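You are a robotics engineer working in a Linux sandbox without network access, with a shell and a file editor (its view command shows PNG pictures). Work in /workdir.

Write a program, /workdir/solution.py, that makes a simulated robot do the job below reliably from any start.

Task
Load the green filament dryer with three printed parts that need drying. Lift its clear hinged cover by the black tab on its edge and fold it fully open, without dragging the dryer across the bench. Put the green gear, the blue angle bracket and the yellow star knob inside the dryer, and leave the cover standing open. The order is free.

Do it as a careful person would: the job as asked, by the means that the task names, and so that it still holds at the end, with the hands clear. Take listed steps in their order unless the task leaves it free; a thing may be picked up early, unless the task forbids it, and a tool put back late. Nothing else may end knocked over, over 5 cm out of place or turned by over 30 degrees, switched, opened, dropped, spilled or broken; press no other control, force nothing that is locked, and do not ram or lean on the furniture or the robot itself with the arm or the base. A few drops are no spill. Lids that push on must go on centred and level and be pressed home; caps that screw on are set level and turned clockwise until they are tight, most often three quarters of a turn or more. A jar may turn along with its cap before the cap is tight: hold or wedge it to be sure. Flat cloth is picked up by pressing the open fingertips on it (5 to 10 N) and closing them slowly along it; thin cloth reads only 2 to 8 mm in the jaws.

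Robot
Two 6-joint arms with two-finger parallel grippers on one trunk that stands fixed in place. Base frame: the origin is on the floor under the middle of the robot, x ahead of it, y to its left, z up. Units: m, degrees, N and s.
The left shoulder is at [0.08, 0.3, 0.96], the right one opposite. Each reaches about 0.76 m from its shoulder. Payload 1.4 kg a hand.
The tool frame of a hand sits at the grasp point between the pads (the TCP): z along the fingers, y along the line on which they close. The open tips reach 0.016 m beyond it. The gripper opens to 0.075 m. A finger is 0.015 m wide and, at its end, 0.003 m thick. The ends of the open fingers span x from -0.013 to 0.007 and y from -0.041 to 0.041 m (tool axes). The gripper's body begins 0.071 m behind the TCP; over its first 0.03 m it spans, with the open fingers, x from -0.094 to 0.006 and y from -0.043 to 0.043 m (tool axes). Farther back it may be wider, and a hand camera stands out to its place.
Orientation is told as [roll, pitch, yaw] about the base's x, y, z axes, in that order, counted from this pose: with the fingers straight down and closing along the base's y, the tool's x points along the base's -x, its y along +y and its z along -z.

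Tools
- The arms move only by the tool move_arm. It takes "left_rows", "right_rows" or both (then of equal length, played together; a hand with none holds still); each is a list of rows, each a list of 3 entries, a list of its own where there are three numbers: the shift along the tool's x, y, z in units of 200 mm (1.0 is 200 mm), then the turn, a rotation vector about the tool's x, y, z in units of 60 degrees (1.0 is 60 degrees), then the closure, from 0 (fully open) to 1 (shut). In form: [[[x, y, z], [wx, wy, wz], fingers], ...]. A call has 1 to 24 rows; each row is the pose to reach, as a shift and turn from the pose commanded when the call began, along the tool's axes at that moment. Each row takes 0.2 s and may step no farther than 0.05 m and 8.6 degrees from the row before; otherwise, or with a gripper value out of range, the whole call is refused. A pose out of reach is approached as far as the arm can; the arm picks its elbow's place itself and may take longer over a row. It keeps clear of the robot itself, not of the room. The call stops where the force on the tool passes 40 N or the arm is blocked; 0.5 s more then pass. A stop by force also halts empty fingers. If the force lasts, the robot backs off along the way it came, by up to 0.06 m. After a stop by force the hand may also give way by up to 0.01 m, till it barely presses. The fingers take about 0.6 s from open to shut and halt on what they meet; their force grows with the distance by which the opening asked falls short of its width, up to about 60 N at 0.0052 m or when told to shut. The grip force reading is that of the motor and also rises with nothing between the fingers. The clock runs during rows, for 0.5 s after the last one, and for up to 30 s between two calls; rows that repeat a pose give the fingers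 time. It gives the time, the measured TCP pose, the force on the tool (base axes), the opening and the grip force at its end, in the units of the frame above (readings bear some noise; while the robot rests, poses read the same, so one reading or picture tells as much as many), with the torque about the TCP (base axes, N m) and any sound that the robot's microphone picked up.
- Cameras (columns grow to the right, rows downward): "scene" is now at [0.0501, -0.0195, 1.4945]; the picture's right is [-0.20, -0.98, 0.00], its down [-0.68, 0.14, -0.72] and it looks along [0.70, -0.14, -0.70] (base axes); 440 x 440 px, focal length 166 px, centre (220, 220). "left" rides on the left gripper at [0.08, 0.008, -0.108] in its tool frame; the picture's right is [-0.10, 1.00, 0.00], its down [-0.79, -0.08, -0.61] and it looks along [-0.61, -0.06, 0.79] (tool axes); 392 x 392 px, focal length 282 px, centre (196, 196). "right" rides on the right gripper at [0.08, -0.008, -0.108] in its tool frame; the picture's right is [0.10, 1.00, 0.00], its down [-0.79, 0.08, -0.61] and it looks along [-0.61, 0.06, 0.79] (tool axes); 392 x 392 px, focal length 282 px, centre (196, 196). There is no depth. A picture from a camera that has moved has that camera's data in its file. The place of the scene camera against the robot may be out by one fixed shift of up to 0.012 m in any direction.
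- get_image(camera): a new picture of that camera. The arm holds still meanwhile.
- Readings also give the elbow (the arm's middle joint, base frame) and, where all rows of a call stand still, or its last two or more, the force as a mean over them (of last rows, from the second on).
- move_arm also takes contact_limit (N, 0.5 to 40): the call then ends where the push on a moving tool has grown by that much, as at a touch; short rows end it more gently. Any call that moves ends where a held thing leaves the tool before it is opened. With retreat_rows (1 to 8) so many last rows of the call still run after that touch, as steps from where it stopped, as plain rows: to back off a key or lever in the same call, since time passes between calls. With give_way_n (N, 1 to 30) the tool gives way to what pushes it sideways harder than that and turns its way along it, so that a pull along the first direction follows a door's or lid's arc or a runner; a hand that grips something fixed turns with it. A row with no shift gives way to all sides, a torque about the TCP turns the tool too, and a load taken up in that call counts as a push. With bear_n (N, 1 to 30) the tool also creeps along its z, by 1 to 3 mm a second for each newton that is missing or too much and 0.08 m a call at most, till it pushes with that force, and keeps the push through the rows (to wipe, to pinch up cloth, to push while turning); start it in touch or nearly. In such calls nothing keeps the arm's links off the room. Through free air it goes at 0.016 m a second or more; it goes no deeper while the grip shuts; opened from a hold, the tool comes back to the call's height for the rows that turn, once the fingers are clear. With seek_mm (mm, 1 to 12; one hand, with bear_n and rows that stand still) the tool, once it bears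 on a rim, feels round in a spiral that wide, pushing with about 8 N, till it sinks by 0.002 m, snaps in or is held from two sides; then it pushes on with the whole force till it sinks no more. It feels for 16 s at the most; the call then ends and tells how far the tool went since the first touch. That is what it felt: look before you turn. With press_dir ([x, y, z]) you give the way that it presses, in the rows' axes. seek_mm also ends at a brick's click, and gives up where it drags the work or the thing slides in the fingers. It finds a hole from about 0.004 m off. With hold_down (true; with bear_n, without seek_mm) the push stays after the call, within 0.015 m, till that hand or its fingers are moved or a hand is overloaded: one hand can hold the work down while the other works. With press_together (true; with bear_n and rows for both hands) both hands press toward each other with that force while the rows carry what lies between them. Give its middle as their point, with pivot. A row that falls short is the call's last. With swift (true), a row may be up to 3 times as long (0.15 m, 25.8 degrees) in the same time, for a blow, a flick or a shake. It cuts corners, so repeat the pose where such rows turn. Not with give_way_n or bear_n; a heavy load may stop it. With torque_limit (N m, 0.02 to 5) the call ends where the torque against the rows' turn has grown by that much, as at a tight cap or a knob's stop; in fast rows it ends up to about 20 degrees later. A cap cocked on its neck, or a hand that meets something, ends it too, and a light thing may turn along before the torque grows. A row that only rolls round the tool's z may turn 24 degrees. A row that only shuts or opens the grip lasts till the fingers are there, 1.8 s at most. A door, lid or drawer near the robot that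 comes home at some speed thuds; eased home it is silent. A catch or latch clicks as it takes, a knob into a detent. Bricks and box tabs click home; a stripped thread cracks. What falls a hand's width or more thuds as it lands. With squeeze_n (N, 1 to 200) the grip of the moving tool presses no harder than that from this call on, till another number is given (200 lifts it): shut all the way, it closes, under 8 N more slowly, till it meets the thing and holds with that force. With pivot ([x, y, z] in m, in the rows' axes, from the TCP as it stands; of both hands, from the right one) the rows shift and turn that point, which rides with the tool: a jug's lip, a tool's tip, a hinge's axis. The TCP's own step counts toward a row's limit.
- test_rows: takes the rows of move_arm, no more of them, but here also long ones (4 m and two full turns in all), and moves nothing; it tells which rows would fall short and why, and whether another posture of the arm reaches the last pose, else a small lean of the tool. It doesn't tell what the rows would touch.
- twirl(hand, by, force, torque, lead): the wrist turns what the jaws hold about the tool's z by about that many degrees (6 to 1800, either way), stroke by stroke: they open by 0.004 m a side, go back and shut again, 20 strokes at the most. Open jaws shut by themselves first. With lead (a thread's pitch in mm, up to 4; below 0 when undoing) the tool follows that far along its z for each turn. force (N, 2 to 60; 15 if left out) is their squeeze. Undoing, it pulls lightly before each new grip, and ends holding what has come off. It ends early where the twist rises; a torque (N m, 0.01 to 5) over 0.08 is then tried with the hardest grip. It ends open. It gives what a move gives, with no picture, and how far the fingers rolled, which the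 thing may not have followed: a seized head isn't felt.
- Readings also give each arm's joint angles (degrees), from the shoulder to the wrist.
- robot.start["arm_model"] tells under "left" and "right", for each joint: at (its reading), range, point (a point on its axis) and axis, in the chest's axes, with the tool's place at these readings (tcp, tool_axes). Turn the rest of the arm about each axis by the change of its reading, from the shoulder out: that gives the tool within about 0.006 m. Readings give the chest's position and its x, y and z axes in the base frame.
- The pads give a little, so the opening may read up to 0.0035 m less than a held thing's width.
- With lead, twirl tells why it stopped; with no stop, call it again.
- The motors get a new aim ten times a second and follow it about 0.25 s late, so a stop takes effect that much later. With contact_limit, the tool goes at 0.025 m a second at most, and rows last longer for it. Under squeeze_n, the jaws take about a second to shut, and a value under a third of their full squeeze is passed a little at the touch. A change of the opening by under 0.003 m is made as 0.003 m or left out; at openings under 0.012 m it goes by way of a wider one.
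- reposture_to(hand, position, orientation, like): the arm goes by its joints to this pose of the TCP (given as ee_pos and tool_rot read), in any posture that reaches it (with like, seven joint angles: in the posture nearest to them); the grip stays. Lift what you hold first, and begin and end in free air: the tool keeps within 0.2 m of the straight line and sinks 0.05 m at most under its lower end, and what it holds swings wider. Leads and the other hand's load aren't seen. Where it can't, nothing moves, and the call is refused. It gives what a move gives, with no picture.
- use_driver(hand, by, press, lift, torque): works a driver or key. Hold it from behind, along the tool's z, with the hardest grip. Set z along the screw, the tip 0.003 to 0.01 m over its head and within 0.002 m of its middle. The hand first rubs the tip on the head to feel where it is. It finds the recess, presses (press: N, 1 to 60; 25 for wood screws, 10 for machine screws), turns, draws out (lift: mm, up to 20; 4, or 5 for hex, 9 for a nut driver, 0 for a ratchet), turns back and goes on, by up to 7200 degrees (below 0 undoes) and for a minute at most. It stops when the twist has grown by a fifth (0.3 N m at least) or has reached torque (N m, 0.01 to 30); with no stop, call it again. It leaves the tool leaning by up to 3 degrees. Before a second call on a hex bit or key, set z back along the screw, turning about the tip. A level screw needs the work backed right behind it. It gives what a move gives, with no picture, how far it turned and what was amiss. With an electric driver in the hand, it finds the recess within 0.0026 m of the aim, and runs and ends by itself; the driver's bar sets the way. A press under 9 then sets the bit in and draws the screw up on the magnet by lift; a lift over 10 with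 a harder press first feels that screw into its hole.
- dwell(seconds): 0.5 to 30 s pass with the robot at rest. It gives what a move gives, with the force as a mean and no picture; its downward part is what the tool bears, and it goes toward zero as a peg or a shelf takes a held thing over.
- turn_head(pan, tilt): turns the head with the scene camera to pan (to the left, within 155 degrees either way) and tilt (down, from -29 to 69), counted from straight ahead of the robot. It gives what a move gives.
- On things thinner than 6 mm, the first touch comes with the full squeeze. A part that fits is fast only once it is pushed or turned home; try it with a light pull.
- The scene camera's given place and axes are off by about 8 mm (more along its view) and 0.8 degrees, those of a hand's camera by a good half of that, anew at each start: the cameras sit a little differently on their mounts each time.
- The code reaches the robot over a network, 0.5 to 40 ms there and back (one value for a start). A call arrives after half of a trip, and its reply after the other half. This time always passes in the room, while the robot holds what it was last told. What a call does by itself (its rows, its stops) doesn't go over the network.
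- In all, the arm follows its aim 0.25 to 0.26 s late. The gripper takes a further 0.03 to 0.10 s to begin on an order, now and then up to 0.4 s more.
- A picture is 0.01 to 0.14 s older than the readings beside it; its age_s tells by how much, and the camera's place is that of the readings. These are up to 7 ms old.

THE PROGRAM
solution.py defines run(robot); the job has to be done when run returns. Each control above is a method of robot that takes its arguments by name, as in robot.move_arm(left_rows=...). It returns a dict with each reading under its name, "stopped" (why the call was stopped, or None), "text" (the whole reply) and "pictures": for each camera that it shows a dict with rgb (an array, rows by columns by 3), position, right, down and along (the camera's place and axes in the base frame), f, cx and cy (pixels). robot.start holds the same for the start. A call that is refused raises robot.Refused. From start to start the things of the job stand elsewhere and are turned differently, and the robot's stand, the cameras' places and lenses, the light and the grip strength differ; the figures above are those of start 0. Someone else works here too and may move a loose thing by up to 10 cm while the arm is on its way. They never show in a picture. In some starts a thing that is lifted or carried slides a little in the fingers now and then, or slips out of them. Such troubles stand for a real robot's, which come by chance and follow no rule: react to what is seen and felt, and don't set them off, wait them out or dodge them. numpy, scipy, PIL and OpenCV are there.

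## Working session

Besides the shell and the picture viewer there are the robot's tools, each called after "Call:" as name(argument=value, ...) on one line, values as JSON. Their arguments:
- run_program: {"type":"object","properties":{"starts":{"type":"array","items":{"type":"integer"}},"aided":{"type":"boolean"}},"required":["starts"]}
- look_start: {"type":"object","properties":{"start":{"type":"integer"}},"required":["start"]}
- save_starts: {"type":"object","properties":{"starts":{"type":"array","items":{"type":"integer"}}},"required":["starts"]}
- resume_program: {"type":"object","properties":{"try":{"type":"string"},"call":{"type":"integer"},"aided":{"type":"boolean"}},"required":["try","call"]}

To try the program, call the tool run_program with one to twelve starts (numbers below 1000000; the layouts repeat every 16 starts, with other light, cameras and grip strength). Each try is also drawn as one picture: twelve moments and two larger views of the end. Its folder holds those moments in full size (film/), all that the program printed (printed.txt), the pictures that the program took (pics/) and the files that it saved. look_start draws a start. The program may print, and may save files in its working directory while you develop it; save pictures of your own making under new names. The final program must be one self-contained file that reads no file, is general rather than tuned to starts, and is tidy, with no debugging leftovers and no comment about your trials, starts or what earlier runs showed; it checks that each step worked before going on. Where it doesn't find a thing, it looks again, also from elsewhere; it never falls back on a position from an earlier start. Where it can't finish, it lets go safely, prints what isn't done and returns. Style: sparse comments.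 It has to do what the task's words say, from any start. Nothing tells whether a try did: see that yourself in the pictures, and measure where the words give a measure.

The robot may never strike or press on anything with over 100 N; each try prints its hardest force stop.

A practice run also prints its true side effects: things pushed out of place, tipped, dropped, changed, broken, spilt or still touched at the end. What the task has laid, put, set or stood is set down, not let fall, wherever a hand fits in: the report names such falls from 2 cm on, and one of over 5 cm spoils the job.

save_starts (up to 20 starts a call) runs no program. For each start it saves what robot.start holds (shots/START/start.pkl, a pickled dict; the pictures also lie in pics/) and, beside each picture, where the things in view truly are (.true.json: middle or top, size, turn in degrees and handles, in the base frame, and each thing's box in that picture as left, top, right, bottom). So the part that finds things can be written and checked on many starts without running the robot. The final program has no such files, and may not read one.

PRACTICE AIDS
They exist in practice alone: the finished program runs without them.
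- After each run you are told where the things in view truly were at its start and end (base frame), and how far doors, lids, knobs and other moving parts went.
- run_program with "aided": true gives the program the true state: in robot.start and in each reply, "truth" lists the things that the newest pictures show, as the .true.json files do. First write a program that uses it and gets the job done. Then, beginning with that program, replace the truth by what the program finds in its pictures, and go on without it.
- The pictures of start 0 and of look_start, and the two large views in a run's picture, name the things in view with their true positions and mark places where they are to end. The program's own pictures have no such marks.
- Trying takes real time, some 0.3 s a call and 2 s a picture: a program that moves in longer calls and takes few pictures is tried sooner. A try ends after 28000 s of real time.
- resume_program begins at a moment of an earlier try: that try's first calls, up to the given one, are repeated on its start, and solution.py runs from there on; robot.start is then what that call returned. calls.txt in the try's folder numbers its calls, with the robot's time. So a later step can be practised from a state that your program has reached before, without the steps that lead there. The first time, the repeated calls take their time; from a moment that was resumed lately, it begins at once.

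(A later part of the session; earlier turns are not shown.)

View /tmp/m.png

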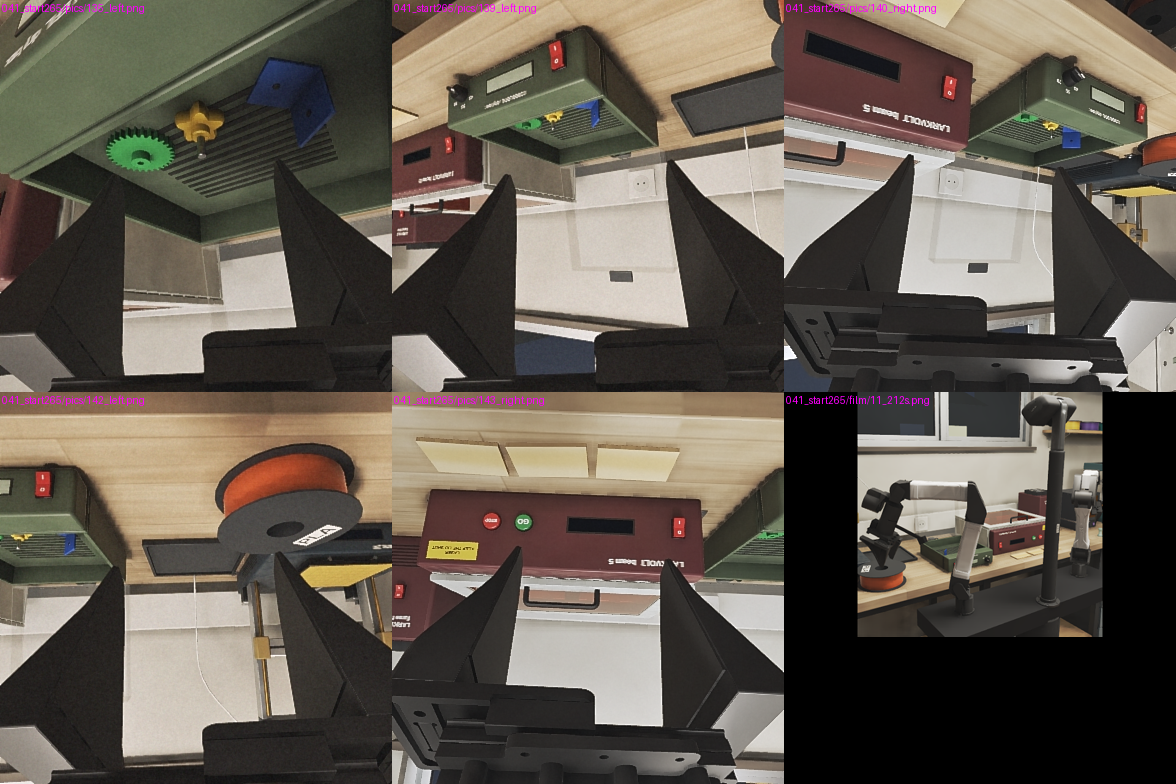

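Call:
run_program(starts=[41232,95121,130546,268403,377780,459014,531912,604138,716747,823340,901918,987655])

```text
start 41232: the program ran to its end; ended at 182 s after 97 calls; force stops 0; side effects: none; picture: runs/042_start41232/film.png
truly, at the start (base frame, m): filament dryer lid middle [0.57, 0.0, 0.955], turned to -0.0 degrees (shut 0.0, open 98.0); plastic gear middle [0.36, -0.196, 0.858], turned 153.0 degrees; filament dryer well top [0.575, 0.0, 0.88], turned -90.0 degrees; plastic bracket middle [0.495, 0.16, 0.868], turned 10.0 degrees; yellow knob middle [0.559, 0.177, 0.867], turned -5.0 degrees; filament dryer middle [0.553, 0.0, 0.885], turned -90.0 degrees; plywood blank middle [0.404, -0.31, 0.853], turned -91.0 degrees; plywood blank middle [0.404, -0.422, 0.853], turned -87.0 degrees; laser engraver switch middle [0.478, -0.23, 0.905], turned to -7.0 degrees (shut -7.0, open 7.0); filament spool middle [0.469, 0.405, 0.882], turned 157.0 degrees; filament dryer switch middle [0.394, 0.09, 0.882], turned to -7.0 degrees (shut -7.0, open 7.0); filament dryer heat dial middle [0.391, -0.084, 0.878], turned to 0.0 degrees (shut 0.0, open 120.0); plywood blank middle [0.404, -0.534, 0.853], turned -93.0 degrees; laser engraver lid middle [0.707, -0.41, 0.987], turned to 0.0 degrees (shut 0.0, open 88.0)
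truly, at the end (base frame, m): filament dryer lid middle [0.759, 0.0, 1.051], turned to 98.0 degrees (shut 0.0, open 98.0); plastic gear middle [0.519, -0.067, 0.888], turned 136.0 degrees; filament dryer well top [0.575, 0.0, 0.88], turned -90.0 degrees; plastic bracket middle [0.517, 0.063, 0.898], turned -53.0 degrees; yellow knob middle [0.519, -0.002, 0.897], turned 0.0 degrees; filament dryer middle [0.553, 0.0, 0.885], turned -90.0 degrees; plywood blank middle [0.404, -0.534, 0.853], turned -93.0 degrees; plywood blank middle [0.404, -0.422, 0.853], turned -87.0 degrees; laser engraver stop key middle [0.481, -0.52, 0.905], slid to -0.0 (shut 0.0, open 0.002); laser engraver start key middle [0.481, -0.47, 0.905], slid to -0.0 (shut 0.0, open 0.002); filament spool middle [0.469, 0.405, 0.882], turned 157.0 degrees; plywood blank middle [0.404, -0.31, 0.853], turned -91.0 degrees; laser engraver switch middle [0.478, -0.23, 0.905], turned to -7.0 degrees (shut -7.0, open 7.0)
truly, parts that move: filament dryer lid turns from 0 (shut) to 98 (open) degrees: -0 at the start, -0 to 98 on the way, 98 at the end; laser engraver switch turns from -7 (shut) to 7 (open) degrees: -7 at the start, -7 to -7 on the way, -7 at the end; filament dryer switch turns from -7 (shut) to 7 (open) degrees: -7 at the start, -7 to -7 on the way, -7 at the end; filament dryer heat dial turns from 0 (shut) to 120 (open) degrees: 0 at the start, 0 to 0 on the way, 0 at the end; laser engraver lid turns from 0 (shut) to 88 (open) degrees: 0 at the start, 0 to 0 on the way, 0 at the end; laser engraver stop key slides from 0 (shut) to 2 (open) mm: -0 at the start, -0 to -0 on the way, -0 at the end; laser engraver start key slides from 0 (shut) to 2 (open) mm: -0 at the start, -0 to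 -0 on the way, -0 at the end

start 95121: the program ran to its end; ended at 189 s after 104 calls; force stops 0; side effects: none; picture: runs/042_start95121/film.png
truly, at the start (base frame, m): filament dryer lid middle [0.57, 0.05, 0.955], turned to -0.0 degrees (shut 0.0, open 98.0); plastic gear middle [0.455, -0.146, 0.858], turned -150.0 degrees; filament dryer well top [0.575, 0.05, 0.88], turned -90.0 degrees; plastic bracket middle [0.497, 0.227, 0.868], turned 94.0 degrees; yellow knob middle [0.596, 0.216, 0.867], turned 33.0 degrees; filament dryer middle [0.553, 0.05, 0.885], turned -90.0 degrees; plywood blank middle [0.404, -0.26, 0.853], turned -91.0 degrees; plywood blank middle [0.404, -0.372, 0.853], turned -87.0 degrees; filament spool middle [0.469, 0.455, 0.882], turned 157.0 degrees; plywood blank middle [0.404, -0.484, 0.853], turned -93.0 degrees; laser engraver start key middle [0.481, -0.42, 0.905], slid to -0.0 (shut 0.0, open 0.002); filament dryer heat dial middle [0.391, -0.034, 0.878], turned to 0.0 degrees (shut 0.0, open 120.0); laser engraver lid middle [0.707, -0.36, 0.987], turned to 0.0 degrees (shut 0.0, open 88.0); filament printer bed middle [0.679, 0.63, 0.928], slid to 0.0 (shut -0.085, open 0.015)
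truly, at the end (base frame, m): filament dryer lid middle [0.759, 0.05, 1.051], turned to 98.0 degrees (shut 0.0, open 98.0); plastic gear middle [0.522, -0.013, 0.888], turned -143.0 degrees; filament dryer well top [0.575, 0.05, 0.88], turned -90.0 degrees; plastic bracket middle [0.521, 0.112, 0.898], turned 158.0 degrees; yellow knob middle [0.519, 0.049, 0.897], turned 34.0 degrees; filament dryer middle [0.553, 0.05, 0.885], turned -90.0 degrees; plywood blank middle [0.404, -0.484, 0.853], turned -93.0 degrees; filament spool middle [0.469, 0.455, 0.882], turned 157.0 degrees; laser engraver stop key middle [0.481, -0.47, 0.905], slid to -0.0 (shut 0.0, open 0.002); plywood blank middle [0.404, -0.372, 0.853], turned -87.0 degrees; laser engraver start key middle [0.481, -0.42, 0.905], slid to -0.0 (shut 0.0, open 0.002); plywood blank middle [0.404, -0.26, 0.853], turned -91.0 degrees
truly, parts that move: filament dryer lid turns from 0 (shut) to 98 (open) degrees: -0 at the start, -0 to 98 on the way, 98 at the end; laser engraver start key slides from 0 (shut) to 2 (open) mm: -0 at the start, -0 to -0 on the way, -0 at the end; filament dryer heat dial turns from 0 (shut) to 120 (open) degrees: 0 at the start, 0 to 0 on the way, 0 at the end; laser engraver lid turns from 0 (shut) to 88 (open) degrees: 0 at the start, 0 to 0 on the way, 0 at the end; filament printer bed slides from -85 (shut) to 15 (open) mm: 0 at the start, 0 to 0 on the way, 0 at the end; laser engraver switch turns from -7 (shut) to 7 (open) degrees: -7 at the start, -7 to -7 on the way, -7 at the end; filament dryer switch turns from -7 (shut) to 7 (open) degrees: -7 at the start, -7 to -7 on the way, -7 at the end; filament printer print head slides from -90 (shut) to 90 (open) mm: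 0 at the start, 0 to 0 on the way, 0 at the end

start 130546: the program ran to its end; ended at 200 s after 110 calls; force stops 0; side effects: none; picture: runs/042_start130546/film.png
truly, at the start (base frame, m): filament dryer lid middle [0.568, -0.023, 0.955], turned to -0.0 degrees (shut 0.0, open 98.0); plastic gear middle [0.418, -0.224, 0.858], turned -13.0 degrees; filament dryer well top [0.573, -0.023, 0.88], turned -88.0 degrees; plastic bracket middle [0.461, 0.177, 0.868], turned -95.0 degrees; yellow knob middle [0.523, 0.217, 0.867], turned 154.0 degrees; filament dryer middle [0.551, -0.023, 0.885], turned -88.0 degrees; plywood blank middle [0.404, -0.31, 0.853], turned -91.0 degrees; plywood blank middle [0.404, -0.422, 0.853], turned -87.0 degrees; filament spool middle [0.469, 0.405, 0.882], turned 157.0 degrees; filament dryer heat dial middle [0.391, -0.112, 0.878], turned to 0.0 degrees (shut 0.0, open 120.0); plywood blank middle [0.404, -0.534, 0.853], turned -93.0 degrees; laser engraver lid middle [0.707, -0.41, 0.987], turned to 0.0 degrees (shut 0.0, open 88.0)
truly, at the end (base frame, m): filament dryer lid middle [0.756, -0.017, 1.051], turned to 98.0 degrees (shut 0.0, open 98.0); plastic gear middle [0.519, -0.093, 0.888], turned -12.0 degrees; filament dryer well top [0.573, -0.023, 0.88], turned -88.0 degrees; plastic bracket middle [0.512, 0.036, 0.898], turned -30.0 degrees; yellow knob middle [0.512, -0.025, 0.897], turned 103.0 degrees; filament dryer middle [0.551, -0.023, 0.885], turned -88.0 degrees; plywood blank middle [0.404, -0.534, 0.853], turned -93.0 degrees; plywood blank middle [0.404, -0.422, 0.853], turned -87.0 degrees; laser engraver stop key middle [0.481, -0.52, 0.905], slid to -0.0 (shut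 0.0, open 0.002); laser engraver start key middle [0.481, -0.47, 0.905], slid to -0.0 (shut 0.0, open 0.002); filament spool middle [0.469, 0.405, 0.882], turned 157.0 degrees; plywood blank middle [0.404, -0.31, 0.853], turned -91.0 degrees; laser engraver switch middle [0.478, -0.23, 0.905], turned to -7.0 degrees (shut -7.0, open 7.0)
truly, parts that move: filament dryer lid turns from 0 (shut) to 98 (open) degrees: -0 at the start, -0 to 98 on the way, 98 at the end; filament dryer heat dial turns from 0 (shut) to 120 (open) degrees: 0 at the start, 0 to 0 on the way, 0 at the end; laser engraver lid turns from 0 (shut) to 88 (open) degrees: 0 at the start, 0 to 0 on the way, 0 at the end; laser engraver start key slides from 0 (shut) to 2 (open) mm: -0 at the start, -0 to -0 on the way, -0 at the end; laser engraver switch turns from -7 (shut) to 7 (open) degrees: -7 at the start, -7 to -7 on the way, -7 at the end; filament dryer switch turns from -7 (shut) to 7 (open) degrees: -7 at the start, -7 to -7 on the way, -7 at the end; fume filter switch turns from -7 (shut) to 7 (open) degrees: -7 at the start, -7 to -7 on the way, -7 at the end; filament printer bed slides from -85 (shut) to 15 (open) mm: 0 at the start, 0 to 0 on the way, 0 at the end

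start 268403: the program ran to its end; ended at 191 s after 107 calls; force stops 0; side effects: none; picture: runs/042_start268403/film.png
truly, at the start (base frame, m): filament dryer lid middle [0.57, -0.05, 0.955], turned to -0.0 degrees (shut 0.0, open 98.0); plastic gear middle [0.431, -0.27, 0.858], turned 26.0 degrees; plastic bracket middle [0.443, 0.12, 0.868], turned -137.0 degrees; yellow knob middle [0.565, 0.122, 0.867], turned -138.0 degrees; filament dryer middle [0.553, -0.05, 0.885], turned -90.0 degrees; plywood blank middle [0.404, -0.36, 0.853], turned -91.0 degrees; filament spool middle [0.469, 0.355, 0.882], turned 157.0 degrees; laser engraver switch middle [0.478, -0.28, 0.905], turned to -7.0 degrees (shut -7.0, open 7.0); filament dryer heat dial middle [0.391, -0.134, 0.878], turned to 0.0 degrees (shut 0.0, open 120.0); plywood blank middle [0.404, -0.472, 0.853], turned -87.0 degrees; filament dryer switch middle [0.394, 0.04, 0.882], turned to -7.0 degrees (shut -7.0, open 7.0); plywood blank middle [0.404, -0.584, 0.853], turned -93.0 degrees; filament printer bed middle [0.679, 0.53, 0.928], slid to 0.0 (shut -0.085, open 0.015); laser engraver lid middle [0.707, -0.46, 0.987], turned to 0.0 degrees (shut 0.0, open 88.0)
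truly, at the end (base frame, m): filament dryer lid middle [0.759, -0.05, 1.051], turned to 98.0 degrees (shut 0.0, open 98.0); plastic gear middle [0.594, -0.12, 0.888], turned 29.0 degrees; filament dryer well top [0.575, -0.05, 0.88], turned -90.0 degrees; plastic bracket middle [0.513, 0.014, 0.898], turned 145.0 degrees; yellow knob middle [0.512, -0.057, 0.897], turned -158.0 degrees; filament dryer middle [0.553, -0.05, 0.885], turned -90.0 degrees; plywood blank middle [0.404, -0.472, 0.853], turned -87.0 degrees; plywood blank middle [0.404, -0.584, 0.853], turned -93.0 degrees; laser engraver start key middle [0.481, -0.52, 0.905], slid to -0.0 (shut 0.0, open 0.002); laser engraver stop key middle [0.481, -0.57, 0.905], slid to -0.0 (shut 0.0, open 0.002); plywood blank middle [0.404, -0.36, 0.853], turned -91.0 degrees; filament spool middle [0.469, 0.355, 0.882], turned 157.0 degrees; laser engraver switch middle [0.478, -0.28, 0.905], turned to -7.0 degrees (shut -7.0, open 7.0); filament printer switch middle [0.573, 0.665, 0.874], turned to -7.0 degrees (shut -7.0, open 7.0)
truly, parts that move: filament dryer lid turns from 0 (shut) to 98 (open) degrees: -0 at the start, -0 to 98 on the way, 98 at the end; laser engraver switch turns from -7 (shut) to 7 (open) degrees: -7 at the start, -7 to -7 on the way, -7 at the end; filament dryer heat dial turns from 0 (shut) to 120 (open) degrees: 0 at the start, 0 to 0 on the way, 0 at the end; filament dryer switch turns from -7 (shut) to 7 (open) degrees: -7 at the start, -7 to -7 on the way, -7 at the end; filament printer bed slides from -85 (shut) to 15 (open) mm: 0 at the start, 0 to 0 on the way, 0 at the end; laser engraver lid turns from 0 (shut) to 88 (open) degrees: 0 at the start, 0 to 0 on the way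, 0 at the end; filament printer switch turns from -7 (shut) to 7 (open) degrees: -7 at the start, -7 to -7 on the way, -7 at the end; laser engraver start key slides from 0 (shut) to 2 (open) mm: -0 at the start, -0 to -0 on the way, -0 at the end

start 377780: the program ran to its end; ended at 186 s after 104 calls; force stops 0; side effects: none; picture: runs/042_start377780/film.png
truly, at the start (base frame, m): filament dryer lid middle [0.52, -0.05, 0.955], turned to -0.0 degrees (shut 0.0, open 98.0); plastic gear middle [0.38, -0.25, 0.858], turned -172.0 degrees; plastic bracket middle [0.332, 0.12, 0.868], turned -2.0 degrees; yellow knob middle [0.542, 0.178, 0.867], turned -144.0 degrees; filament dryer middle [0.503, -0.05, 0.885], turned -90.0 degrees; plywood blank middle [0.354, -0.36, 0.853], turned -91.0 degrees; filament dryer heat dial middle [0.341, -0.134, 0.878], turned to 0.0 degrees (shut 0.0, open 120.0); filament spool middle [0.419, 0.355, 0.882], turned 157.0 degrees; plywood blank middle [0.354, -0.472, 0.853], turned -87.0 degrees; filament dryer switch middle [0.344, 0.04, 0.882], turned to -7.0 degrees (shut -7.0, open 7.0); plywood blank middle [0.354, -0.584, 0.853], turned -93.0 degrees; filament printer bed middle [0.629, 0.53, 0.928], slid to 0.0 (shut -0.085, open 0.015); filament dryer plug middle [0.77, -0.05, 0.871], turned -90.0 degrees; laser engraver lid middle [0.657, -0.46, 0.987], turned to 0.0 degrees (shut 0.0, open 88.0); filament printer print head middle [0.678, 0.53, 1.071], slid to 0.0 (shut -0.09, open 0.09); filament printer gantry middle [0.71, 0.53, 1.075], slid to -0.0 (shut -0.092, open 0.05)
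truly, at the end (base frame, m): filament dryer lid middle [0.709, -0.05, 1.051], turned to 98.0 degrees (shut 0.0, open 98.0); plastic gear middle [0.471, -0.109, 0.888], turned 119.0 degrees; filament dryer well top [0.525, -0.05, 0.88], turned -90.0 degrees; plastic bracket middle [0.467, 0.015, 0.898], turned -59.0 degrees; yellow knob middle [0.465, -0.052, 0.897], turned -171.0 degrees; filament dryer middle [0.503, -0.05, 0.885], turned -90.0 degrees; plywood blank middle [0.354, -0.472, 0.853], turned -87.0 degrees; plywood blank middle [0.354, -0.584, 0.853], turned -93.0 degrees; laser engraver start key middle [0.431, -0.52, 0.905], slid to -0.0 (shut 0.0, open 0.002); laser engraver stop key middle [0.431, -0.57, 0.905], slid to -0.0 (shut 0.0, open 0.002); plywood blank middle [0.354, -0.36, 0.853], turned -91.0 degrees; filament spool middle [0.419, 0.355, 0.882], turned 157.0 degrees; laser engraver switch middle [0.428, -0.28, 0.905], turned to -7.0 degrees (shut -7.0, open 7.0); filament printer switch middle [0.523, 0.665, 0.874], turned to -7.0 degrees (shut -7.0, open 7.0); filament dryer heat dial middle [0.341, -0.134, 0.878], turned to 0.0 degrees (shut 0.0, open 120.0); filament printer bed middle [0.629, 0.53, 0.928], slid to 0.0 (shut -0.085, open 0.015)
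truly, parts that move: filament dryer lid turns from 0 (shut) to 98 (open) degrees: -0 at the start, -0 to 98 on the way, 98 at the end; filament dryer heat dial turns from 0 (shut) to 120 (open) degrees: 0 at the start, 0 to 0 on the way, 0 at the end; filament dryer switch turns from -7 (shut) to 7 (open) degrees: -7 at the start, -7 to -7 on the way, -7 at the end; filament printer bed slides from -85 (shut) to 15 (open) mm: 0 at the start, 0 to 0 on the way, 0 at the end; laser engraver lid turns from 0 (shut) to 88 (open) degrees: 0 at the start, 0 to 0 on the way, 0 at the end; filament printer print head slides from -90 (shut) to 90 (open) mm: 0 at the start, 0 to 0 on the way, 0 at the end; filament printer gantry slides from -92 (shut) to 50 (open) mm: -0 at the start, -0 to -0 on the way, -0 at the end; filament printer switch turns from -7 (shut) to 7 (open) degrees: -7 at the start, -7 to -7 on the way, -7 at the end

start 459014: the program ran to its end; ended at 184 s after 100 calls; force stops 0; side effects: none; picture: runs/042_start459014/film.png
truly, at the start (base frame, m): filament dryer lid middle [0.556, 0.001, 0.955], turned to -0.0 degrees (shut 0.0, open 98.0); plastic gear middle [0.434, -0.219, 0.858], turned 23.0 degrees; filament dryer well top [0.561, 0.001, 0.88], turned -88.0 degrees; plastic bracket middle [0.415, 0.219, 0.868], turned 157.0 degrees; yellow knob middle [0.586, 0.17, 0.867], turned -88.0 degrees; filament dryer middle [0.539, 0.001, 0.885], turned -88.0 degrees; plywood blank middle [0.454, -0.31, 0.853], turned -91.0 degrees; plywood blank middle [0.454, -0.422, 0.853], turned -87.0 degrees; filament dryer heat dial middle [0.379, -0.088, 0.878], turned to 0.0 degrees (shut 0.0, open 120.0); filament spool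 middle [0.519, 0.405, 0.882], turned 157.0 degrees; plywood blank middle [0.454, -0.534, 0.853], turned -93.0 degrees; laser engraver lid middle [0.757, -0.41, 0.987], turned to 0.0 degrees (shut 0.0, open 88.0)
truly, at the end (base frame, m): filament dryer lid middle [0.744, 0.007, 1.051], turned to 98.0 degrees (shut 0.0, open 98.0); plastic gear middle [0.506, -0.067, 0.888], turned 14.0 degrees; filament dryer well top [0.561, 0.002, 0.88], turned -88.0 degrees; plastic bracket middle [0.503, 0.063, 0.898], turned 154.0 degrees; yellow knob middle [0.499, -0.003, 0.897], turned -109.0 degrees; filament dryer middle [0.539, 0.001, 0.885], turned -88.0 degrees; plywood blank middle [0.454, -0.534, 0.853], turned -93.0 degrees; plywood blank middle [0.454, -0.422, 0.853], turned -87.0 degrees; laser engraver stop key middle [0.531, -0.52, 0.905], slid to -0.0 (shut 0.0, open 0.002); laser engraver start key middle [0.531, -0.47, 0.905], slid to -0.0 (shut 0.0, open 0.002); plywood blank middle [0.454, -0.31, 0.853], turned -91.0 degrees; filament spool middle [0.519, 0.405, 0.882], turned 157.0 degrees; laser engraver switch middle [0.528, -0.23, 0.905], turned to -7.0 degrees (shut -7.0, open 7.0)
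truly, parts that move: filament dryer lid turns from 0 (shut) to 98 (open) degrees: -0 at the start, -0 to 98 on the way, 98 at the end; filament dryer heat dial turns from 0 (shut) to 120 (open) degrees: 0 at the start, 0 to 0 on the way, 0 at the end; laser engraver lid turns from 0 (shut) to 88 (open) degrees: 0 at the start, 0 to 0 on the way, 0 at the end; laser engraver start key slides from 0 (shut) to 2 (open) mm: -0 at the start, -0 to -0 on the way, -0 at the end; laser engraver switch turns from -7 (shut) to 7 (open) degrees: -7 at the start, -7 to -7 on the way, -7 at the end; laser engraver stop key slides from 0 (shut) to 2 (open) mm: -0 at the start, -0 to -0 on the way, -0 at the end; filament dryer switch turns from -7 (shut) to 7 (open) degrees: -7 at the start, -7 to -7 on the way, -7 at the end; filament printer bed slides from -85 (shut) to 15 (open) mm: 0 at the start, 0 to 0 on the way, 0 at the end

start 531912: the program ran to its end; ended at 182 s after 100 calls; force stops 0; side effects: none; picture: runs/042_start531912/film.png
truly, at the start (base frame, m): filament dryer lid middle [0.57, 0.0, 0.955], turned to -0.0 degrees (shut 0.0, open 98.0); plastic gear middle [0.452, -0.207, 0.858], turned 10.0 degrees; filament dryer well top [0.575, 0.0, 0.88], turned -90.0 degrees; plastic bracket middle [0.371, 0.19, 0.868], turned 156.0 degrees; yellow knob middle [0.604, 0.176, 0.867], turned -48.0 degrees; filament dryer middle [0.553, 0.0, 0.885], turned -90.0 degrees; plywood blank middle [0.404, -0.31, 0.853], turned -91.0 degrees; plywood blank middle [0.404, -0.422, 0.853], turned -87.0 degrees; laser engraver switch middle [0.478, -0.23, 0.905], turned to -7.0 degrees (shut -7.0, open 7.0); filament spool middle [0.469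, 0.405, 0.882], turned 157.0 degrees; filament dryer heat dial middle [0.391, -0.084, 0.878], turned to 0.0 degrees (shut 0.0, open 120.0); plywood blank middle [0.404, -0.534, 0.853], turned -93.0 degrees; laser engraver lid middle [0.707, -0.41, 0.987], turned to 0.0 degrees (shut 0.0, open 88.0)
truly, at the end (base frame, m): filament dryer lid middle [0.759, 0.0, 1.051], turned to 98.0 degrees (shut 0.0, open 98.0); plastic gear middle [0.521, -0.07, 0.888], turned 1.0 degrees; filament dryer well top [0.575, 0.0, 0.88], turned -90.0 degrees; plastic bracket middle [0.516, 0.061, 0.898], turned 152.0 degrees; yellow knob middle [0.513, -0.004, 0.897], turned -68.0 degrees; filament dryer middle [0.553, 0.0, 0.885], turned -90.0 degrees; plywood blank middle [0.404, -0.534, 0.853], turned -93.0 degrees; filament spool middle [0.469, 0.405, 0.882], turned 157.0 degrees; plywood blank middle [0.404, -0.422, 0.853], turned -87.0 degrees; laser engraver stop key middle [0.481, -0.52, 0.905], slid to -0.0 (shut 0.0, open 0.002); laser engraver start key middle [0.481, -0.47, 0.905], slid to -0.0 (shut 0.0, open 0.002); plywood blank middle [0.404, -0.31, 0.853], turned -91.0 degrees
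truly, parts that move: filament dryer lid turns from 0 (shut) to 98 (open) degrees: -0 at the start, -0 to 98 on the way, 98 at the end; laser engraver switch turns from -7 (shut) to 7 (open) degrees: -7 at the start, -7 to -7 on the way, -7 at the end; filament dryer heat dial turns from 0 (shut) to 120 (open) degrees: 0 at the start, 0 to 0 on the way, 0 at the end; laser engraver lid turns from 0 (shut) to 88 (open) degrees: 0 at the start, 0 to 0 on the way, 0 at the end; filament dryer switch turns from -7 (shut) to 7 (open) degrees: -7 at the start, -7 to -7 on the way, -7 at the end; filament printer bed slides from -85 (shut) to 15 (open) mm: 0 at the start, 0 to 0 on the way, 0 at the end; filament printer print head slides from -90 (shut) to 90 (open) mm: 0 at the start, 0 to 0 on the way, 0 at the end; laser engraver stop key slides from 0 (shut) to 2 (open) mm: -0 at the start, -0 to -0 on the way, -0 at the end

start 604138: the program ran to its end; ended at 189 s after 103 calls; force stops 0; side effects: none; picture: runs/042_start604138/film.png
truly, at the start (base frame, m): filament dryer lid middle [0.57, 0.0, 0.955], turned to -0.0 degrees (shut 0.0, open 98.0); plastic gear middle [0.42, -0.18, 0.858], turned -28.0 degrees; plastic bracket middle [0.354, 0.086, 0.868], turned -37.0 degrees; yellow knob middle [0.517, 0.213, 0.867], turned -119.0 degrees; filament dryer middle [0.553, 0.0, 0.885], turned -90.0 degrees; plywood blank middle [0.404, -0.31, 0.853], turned -91.0 degrees; plywood blank middle [0.404, -0.422, 0.853], turned -87.0 degrees; laser engraver switch middle [0.478, -0.23, 0.905], turned to -7.0 degrees (shut -7.0, open 7.0); filament spool middle [0.469, 0.405, 0.882], turned 157.0 degrees; filament dryer switch middle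 [0.394, 0.09, 0.882], turned to -7.0 degrees (shut -7.0, open 7.0); filament dryer heat dial middle [0.391, -0.084, 0.878], turned to 0.0 degrees (shut 0.0, open 120.0); plywood blank middle [0.404, -0.534, 0.853], turned -93.0 degrees; laser engraver lid middle [0.707, -0.41, 0.987], turned to 0.0 degrees (shut 0.0, open 88.0)
truly, at the end (base frame, m): filament dryer lid middle [0.759, 0.0, 1.051], turned to 98.0 degrees (shut 0.0, open 98.0); plastic gear middle [0.527, -0.004, 0.888], turned -50.0 degrees; filament dryer well top [0.575, 0.0, 0.88], turned -90.0 degrees; plastic bracket middle [0.517, 0.057, 0.898], turned -2.0 degrees; yellow knob middle [0.515, -0.068, 0.897], turned -147.0 degrees; filament dryer middle [0.553, 0.0, 0.885], turned -90.0 degrees; plywood blank middle [0.404, -0.534, 0.853], turned -93.0 degrees; plywood blank middle [0.404, -0.422, 0.853], turned -87.0 degrees; laser engraver stop key middle [0.481, -0.52, 0.905], slid to -0.0 (shut 0.0, open 0.002); laser engraver start key middle [0.481, -0.47, 0.905], slid to -0.0 (shut 0.0, open 0.002); filament spool middle [0.469, 0.405, 0.882], turned 157.0 degrees; plywood blank middle [0.404, -0.31, 0.853], turned -91.0 degrees; laser engraver switch middle [0.478, -0.23, 0.905], turned to -7.0 degrees (shut -7.0, open 7.0)
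truly, parts that move: filament dryer lid turns from 0 (shut) to 98 (open) degrees: -0 at the start, -0 to 98 on the way, 98 at the end; laser engraver switch turns from -7 (shut) to 7 (open) degrees: -7 at the start, -7 to -7 on the way, -7 at the end; filament dryer switch turns from -7 (shut) to 7 (open) degrees: -7 at the start, -7 to -7 on the way, -7 at the end; filament dryer heat dial turns from 0 (shut) to 120 (open) degrees: 0 at the start, 0 to 0 on the way, 0 at the end; laser engraver lid turns from 0 (shut) to 88 (open) degrees: 0 at the start, 0 to 0 on the way, 0 at the end; laser engraver start key slides from 0 (shut) to 2 (open) mm: -0 at the start, -0 to -0 on the way, -0 at the end; laser engraver stop key slides from 0 (shut) to 2 (open) mm: -0 at the start, -0 to -0 on the way, -0 at the end; filament printer bed slides from -85 (shut) to 15 (open) mm: 0 at the start, 0 to 0 on the way, 0 at the end

start 716747: the program ran to its end; ended at 190 s after 106 calls; force stops 0; side effects: none; picture: runs/042_start716747/film.png
truly, at the start (base frame, m): filament dryer lid middle [0.57, -0.05, 0.955], turned to -0.0 degrees (shut 0.0, open 98.0); plastic gear middle [0.355, -0.25, 0.858], turned -81.0 degrees; filament dryer well top [0.575, -0.05, 0.88], turned -90.0 degrees; plastic bracket middle [0.358, 0.162, 0.868], turned 112.0 degrees; yellow knob middle [0.481, 0.113, 0.867], turned 57.0 degrees; filament dryer middle [0.553, -0.05, 0.885], turned -90.0 degrees; plywood blank middle [0.404, -0.36, 0.853], turned -91.0 degrees; filament spool middle [0.469, 0.355, 0.882], turned 157.0 degrees; filament dryer heat dial middle [0.391, -0.134, 0.878], turned to 0.0 degrees (shut 0.0, open 120.0); plywood blank middle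 [0.404, -0.472, 0.853], turned -87.0 degrees; plywood blank middle [0.404, -0.584, 0.853], turned -93.0 degrees; filament printer bed middle [0.679, 0.53, 0.928], slid to 0.0 (shut -0.085, open 0.015); laser engraver lid middle [0.707, -0.46, 0.987], turned to 0.0 degrees (shut 0.0, open 88.0)
truly, at the end (base frame, m): filament dryer lid middle [0.759, -0.05, 1.051], turned to 98.0 degrees (shut 0.0, open 98.0); plastic gear middle [0.521, -0.118, 0.888], turned -93.0 degrees; filament dryer well top [0.575, -0.05, 0.88], turned -90.0 degrees; plastic bracket middle [0.517, 0.014, 0.898], turned 150.0 degrees; yellow knob middle [0.513, -0.051, 0.897], turned 69.0 degrees; filament dryer middle [0.553, -0.05, 0.885], turned -90.0 degrees; plywood blank middle [0.404, -0.472, 0.853], turned -87.0 degrees; plywood blank middle [0.404, -0.584, 0.853], turned -93.0 degrees; laser engraver start key middle [0.481, -0.52, 0.905], slid to -0.0 (shut 0.0, open 0.002); laser engraver stop key middle [0.481, -0.57, 0.905], slid to -0.0 (shut 0.0, open 0.002); plywood blank middle [0.404, -0.36, 0.853], turned -91.0 degrees; filament spool middle [0.469, 0.355, 0.882], turned 157.0 degrees; laser engraver switch middle [0.478, -0.28, 0.905], turned to -7.0 degrees (shut -7.0, open 7.0)
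truly, parts that move: filament dryer lid turns from 0 (shut) to 98 (open) degrees: -0 at the start, -0 to 98 on the way, 98 at the end; filament dryer heat dial turns from 0 (shut) to 120 (open) degrees: 0 at the start, 0 to 0 on the way, 0 at the end; filament printer bed slides from -85 (shut) to 15 (open) mm: 0 at the start, 0 to 0 on the way, 0 at the end; laser engraver lid turns from 0 (shut) to 88 (open) degrees: 0 at the start, 0 to 0 on the way, 0 at the end; filament dryer switch turns from -7 (shut) to 7 (open) degrees: -7 at the start, -7 to -7 on the way, -7 at the end; laser engraver switch turns from -7 (shut) to 7 (open) degrees: -7 at the start, -7 to -7 on the way, -7 at the end; laser engraver start key slides from 0 (shut) to 2 (open) mm: -0 at the start, -0 to -0 on the way, -0 at the end; laser engraver stop key slides from 0 (shut) to 2 (open) mm: -0 at the start, -0 to -0 on the way, -0 at the end

start 823340: the program ran to its end; ended at 189 s after 108 calls; force stops 0; side effects: none; picture: runs/042_start823340/film.png
truly, at the start (base frame, m): filament dryer lid middle [0.542, 0.007, 0.955], turned to -0.0 degrees (shut 0.0, open 98.0); plastic gear middle [0.434, -0.194, 0.858], turned 88.0 degrees; filament dryer well top [0.547, 0.007, 0.88], turned -86.0 degrees; plastic bracket middle [0.407, 0.22, 0.868], turned 39.0 degrees; yellow knob middle [0.506, 0.177, 0.867], turned 88.0 degrees; filament dryer middle [0.525, 0.006, 0.885], turned -86.0 degrees; plywood blank middle [0.404, -0.31, 0.853], turned -91.0 degrees; plywood blank middle [0.404, -0.422, 0.853], turned -87.0 degrees; filament spool middle [0.469, 0.405, 0.882], turned 157.0 degrees; filament dryer heat dial middle [0.369, -0.089, 0.878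], turned to 0.0 degrees (shut 0.0, open 120.0); filament dryer switch middle [0.361, 0.085, 0.882], turned to -7.0 degrees (shut -7.0, open 7.0); plywood blank middle [0.404, -0.534, 0.853], turned -93.0 degrees; laser engraver lid middle [0.707, -0.41, 0.987], turned to 0.0 degrees (shut 0.0, open 88.0)
truly, at the end (base frame, m): filament dryer lid middle [0.73, 0.019, 1.051], turned to 98.0 degrees (shut 0.0, open 98.0); plastic gear middle [0.496, -0.058, 0.888], turned 89.0 degrees; filament dryer well top [0.547, 0.007, 0.88], turned -86.0 degrees; plastic bracket middle [0.488, 0.071, 0.898], turned -53.0 degrees; yellow knob middle [0.492, 0.005, 0.897], turned 70.0 degrees; filament dryer middle [0.525, 0.006, 0.885], turned -86.0 degrees; plywood blank middle [0.404, -0.534, 0.853], turned -93.0 degrees; plywood blank middle [0.404, -0.422, 0.853], turned -87.0 degrees; laser engraver stop key middle [0.481, -0.52, 0.905], slid to -0.0 (shut 0.0, open 0.002); laser engraver start key middle [0.481, -0.47, 0.905], slid to -0.0 (shut 0.0, open 0.002); plywood blank middle [0.404, -0.31, 0.853], turned -91.0 degrees; filament spool middle [0.469, 0.405, 0.882], turned 157.0 degrees; laser engraver switch middle [0.478, -0.23, 0.905], turned to -7.0 degrees (shut -7.0, open 7.0)
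truly, parts that move: filament dryer lid turns from 0 (shut) to 98 (open) degrees: -0 at the start, -0 to 98 on the way, 98 at the end; filament dryer heat dial turns from 0 (shut) to 120 (open) degrees: 0 at the start, 0 to 0 on the way, 0 at the end; filament dryer switch turns from -7 (shut) to 7 (open) degrees: -7 at the start, -7 to -7 on the way, -7 at the end; laser engraver lid turns from 0 (shut) to 88 (open) degrees: 0 at the start, 0 to 0 on the way, 0 at the end; laser engraver start key slides from 0 (shut) to 2 (open) mm: -0 at the start, -0 to -0 on the way, -0 at the end; laser engraver switch turns from -7 (shut) to 7 (open) degrees: -7 at the start, -7 to -7 on the way, -7 at the end; filament printer bed slides from -85 (shut) to 15 (open) mm: 0 at the start, 0 to 0 on the way, 0 at the end; filament printer print head slides from -90 (shut) to 90 (open) mm: 0 at the start, 0 to 0 on the way, 0 at the end

start 901918: the program ran to its end; ended at 224 s after 120 calls; force stops 0; side effects: none; picture: runs/042_start901918/film.png
truly, at the start (base frame, m): filament dryer lid middle [0.62, 0.15, 0.955], turned to -0.0 degrees (shut 0.0, open 98.0); plastic gear middle [0.413, -0.043, 0.858], turned -11.0 degrees; filament dryer well top [0.625, 0.15, 0.88], turned -90.0 degrees; plastic bracket middle [0.462, 0.386, 0.868], turned 61.0 degrees; yellow knob middle [0.584, 0.317, 0.867], turned 55.0 degrees; filament dryer middle [0.603, 0.15, 0.885], turned -90.0 degrees; plywood blank middle [0.454, -0.272, 0.853], turned -87.0 degrees; plywood blank middle [0.454, -0.384, 0.853], turned -93.0 degrees; laser engraver start key middle [0.531, -0.32, 0.905], slid to -0.0 (shut 0.0, open 0.002); filament dryer switch middle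 [0.444, 0.24, 0.882], turned to -7.0 degrees (shut -7.0, open 7.0); plywood blank middle [0.454, -0.16, 0.853], turned -91.0 degrees; laser engraver switch middle [0.528, -0.08, 0.905], turned to -7.0 degrees (shut -7.0, open 7.0); filament dryer heat dial middle [0.441, 0.066, 0.878], turned to 0.0 degrees (shut 0.0, open 120.0); filament spool middle [0.519, 0.555, 0.882], turned 157.0 degrees; laser engraver lid middle [0.757, -0.26, 0.987], turned to 0.0 degrees (shut 0.0, open 88.0)
truly, at the end (base frame, m): filament dryer lid middle [0.809, 0.15, 1.051], turned to 98.0 degrees (shut 0.0, open 98.0); plastic gear middle [0.569, 0.089, 0.888], turned -34.0 degrees; filament dryer well top [0.625, 0.15, 0.88], turned -90.0 degrees; plastic bracket middle [0.565, 0.214, 0.898], turned 16.0 degrees; yellow knob middle [0.626, 0.216, 0.897], turned 68.0 degrees; filament dryer middle [0.603, 0.15, 0.885], turned -90.0 degrees; plywood blank middle [0.454, -0.384, 0.853], turned -93.0 degrees; filament spool middle [0.519, 0.555, 0.882], turned 157.0 degrees; laser engraver stop key middle [0.531, -0.37, 0.905], slid to -0.0 (shut 0.0, open 0.002); plywood blank middle [0.454, -0.272, 0.853], turned -87.0 degrees; filament dryer switch middle [0.444, 0.24, 0.882], turned to -7.0 degrees (shut -7.0, open 7.0); laser engraver start key middle [0.531, -0.32, 0.905], slid to -0.0 (shut 0.0, open 0.002)
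truly, parts that move: filament dryer lid turns from 0 (shut) to 98 (open) degrees: -0 at the start, -0 to 98 on the way, 98 at the end; laser engraver start key slides from 0 (shut) to 2 (open) mm: -0 at the start, -0 to -0 on the way, -0 at the end; filament dryer switch turns from -7 (shut) to 7 (open) degrees: -7 at the start, -7 to -7 on the way, -7 at the end; laser engraver switch turns from -7 (shut) to 7 (open) degrees: -7 at the start, -7 to -7 on the way, -7 at the end; filament dryer heat dial turns from 0 (shut) to 120 (open) degrees: 0 at the start, 0 to 0 on the way, 0 at the end; laser engraver lid turns from 0 (shut) to 88 (open) degrees: 0 at the start, 0 to 0 on the way, 0 at the end; laser engraver stop key slides from 0 (shut) to 2 (open) mm: -0 at the start, -0 to -0 on the way, -0 at the end; filament printer bed slides from -85 (shut) to 15 (open) mm: 0 at the start, 0 to 0 on the way, 0 at the end

start 987655: the program ran to its end; ended at 187 s after 101 calls; force stops 0; side effects: none; picture: runs/042_start987655/film.png
truly, at the start (base frame, m): filament dryer lid middle [0.581, -0.004, 0.955], turned to -0.0 degrees (shut 0.0, open 98.0); plastic gear middle [0.45, -0.223, 0.858], turned 92.0 degrees; plastic bracket middle [0.433, 0.187, 0.868], turned -171.0 degrees; yellow knob middle [0.607, 0.217, 0.867], turned 154.0 degrees; filament dryer middle [0.564, -0.002, 0.885], turned -97.0 degrees; plywood blank middle [0.404, -0.31, 0.853], turned -91.0 degrees; plywood blank middle [0.404, -0.422, 0.853], turned -87.0 degrees; laser engraver switch middle [0.478, -0.23, 0.905], turned to -7.0 degrees (shut -7.0, open 7.0); filament spool middle [0.469, 0.405, 0.882], turned 157.0 degrees; filament dryer switch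 middle [0.417, 0.106, 0.882], turned to -7.0 degrees (shut -7.0, open 7.0); filament dryer heat dial middle [0.393, -0.066, 0.878], turned to 0.0 degrees (shut 0.0, open 120.0); plywood blank middle [0.404, -0.534, 0.853], turned -93.0 degrees; laser engraver lid middle [0.707, -0.41, 0.987], turned to 0.0 degrees (shut 0.0, open 88.0)
truly, at the end (base frame, m): filament dryer lid middle [0.768, -0.027, 1.051], turned to 98.0 degrees (shut 0.0, open 98.0); plastic gear middle [0.524, -0.056, 0.888], turned 136.0 degrees; filament dryer well top [0.586, -0.005, 0.88], turned -97.0 degrees; plastic bracket middle [0.539, 0.067, 0.898], turned 154.0 degrees; yellow knob middle [0.526, 0.006, 0.897], turned 131.0 degrees; filament dryer middle [0.564, -0.002, 0.885], turned -97.0 degrees; plywood blank middle [0.404, -0.534, 0.853], turned -93.0 degrees; plywood blank middle [0.404, -0.422, 0.853], turned -87.0 degrees; laser engraver stop key middle [0.481, -0.52, 0.905], slid to -0.0 (shut 0.0, open 0.002); laser engraver start key middle [0.481, -0.47, 0.905], slid to -0.0 (shut 0.0, open 0.002); filament spool middle [0.469, 0.405, 0.882], turned 157.0 degrees; plywood blank middle [0.404, -0.31, 0.853], turned -91.0 degrees; laser engraver switch middle [0.478, -0.23, 0.905], turned to -7.0 degrees (shut -7.0, open 7.0)
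truly, parts that move: filament dryer lid turns from 0 (shut) to 98 (open) degrees: -0 at the start, -0 to 98 on the way, 98 at the end; laser engraver switch turns from -7 (shut) to 7 (open) degrees: -7 at the start, -7 to -7 on the way, -7 at the end; filament dryer switch turns from -7 (shut) to 7 (open) degrees: -7 at the start, -7 to -7 on the way, -7 at the end; filament dryer heat dial turns from 0 (shut) to 120 (open) degrees: 0 at the start, 0 to 0 on the way, 0 at the end; laser engraver lid turns from 0 (shut) to 88 (open) degrees: 0 at the start, 0 to 0 on the way, 0 at the end; laser engraver stop key slides from 0 (shut) to 2 (open) mm: -0 at the start, -0 to -0 on the way, -0 at the end; laser engraver start key slides from 0 (shut) to 2 (open) mm: -0 at the start, -0 to -0 on the way, -0 at the end; fume filter switch turns from -7 (shut) to 7 (open) degrees: -7 at the start, -7 to -7 on the way, -7 at the end
```

```bash
cd /workdir; cmp solution.py runs/042_start987655/solution.py && echo same; grep -n -E "truth|open\(|pickle|imwrite|print\(|^import|^from" solution.py; cat runs/04[12]_*/printed.txt | wc -c
```

```text
same
2:import re
3:from collections import namedtuple
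4:from itertools import product, takewhile
6:import cv2
7:import numpy as np
8:from scipy.spatial.transform import Rotation
1316:        print(f"Stopped: {reason}.")
1318:        print(f"Not done: {job} ({reason}).")
0
```

```bash
cd /workdir && cmp solution.py bak/solution_r041.py && echo identical && python3 -m py_compile solution.py && echo compiles && wc -l solution.py && grep -nE "truth|open\(|pickle|imread|imwrite|np\.load|np\.save|print\(" solution.py
```

```text
identical
compiles
1318 solution.py
1316:        print(f"Stopped: {reason}.")
1318:        print(f"Not done: {job} ({reason}).")
```

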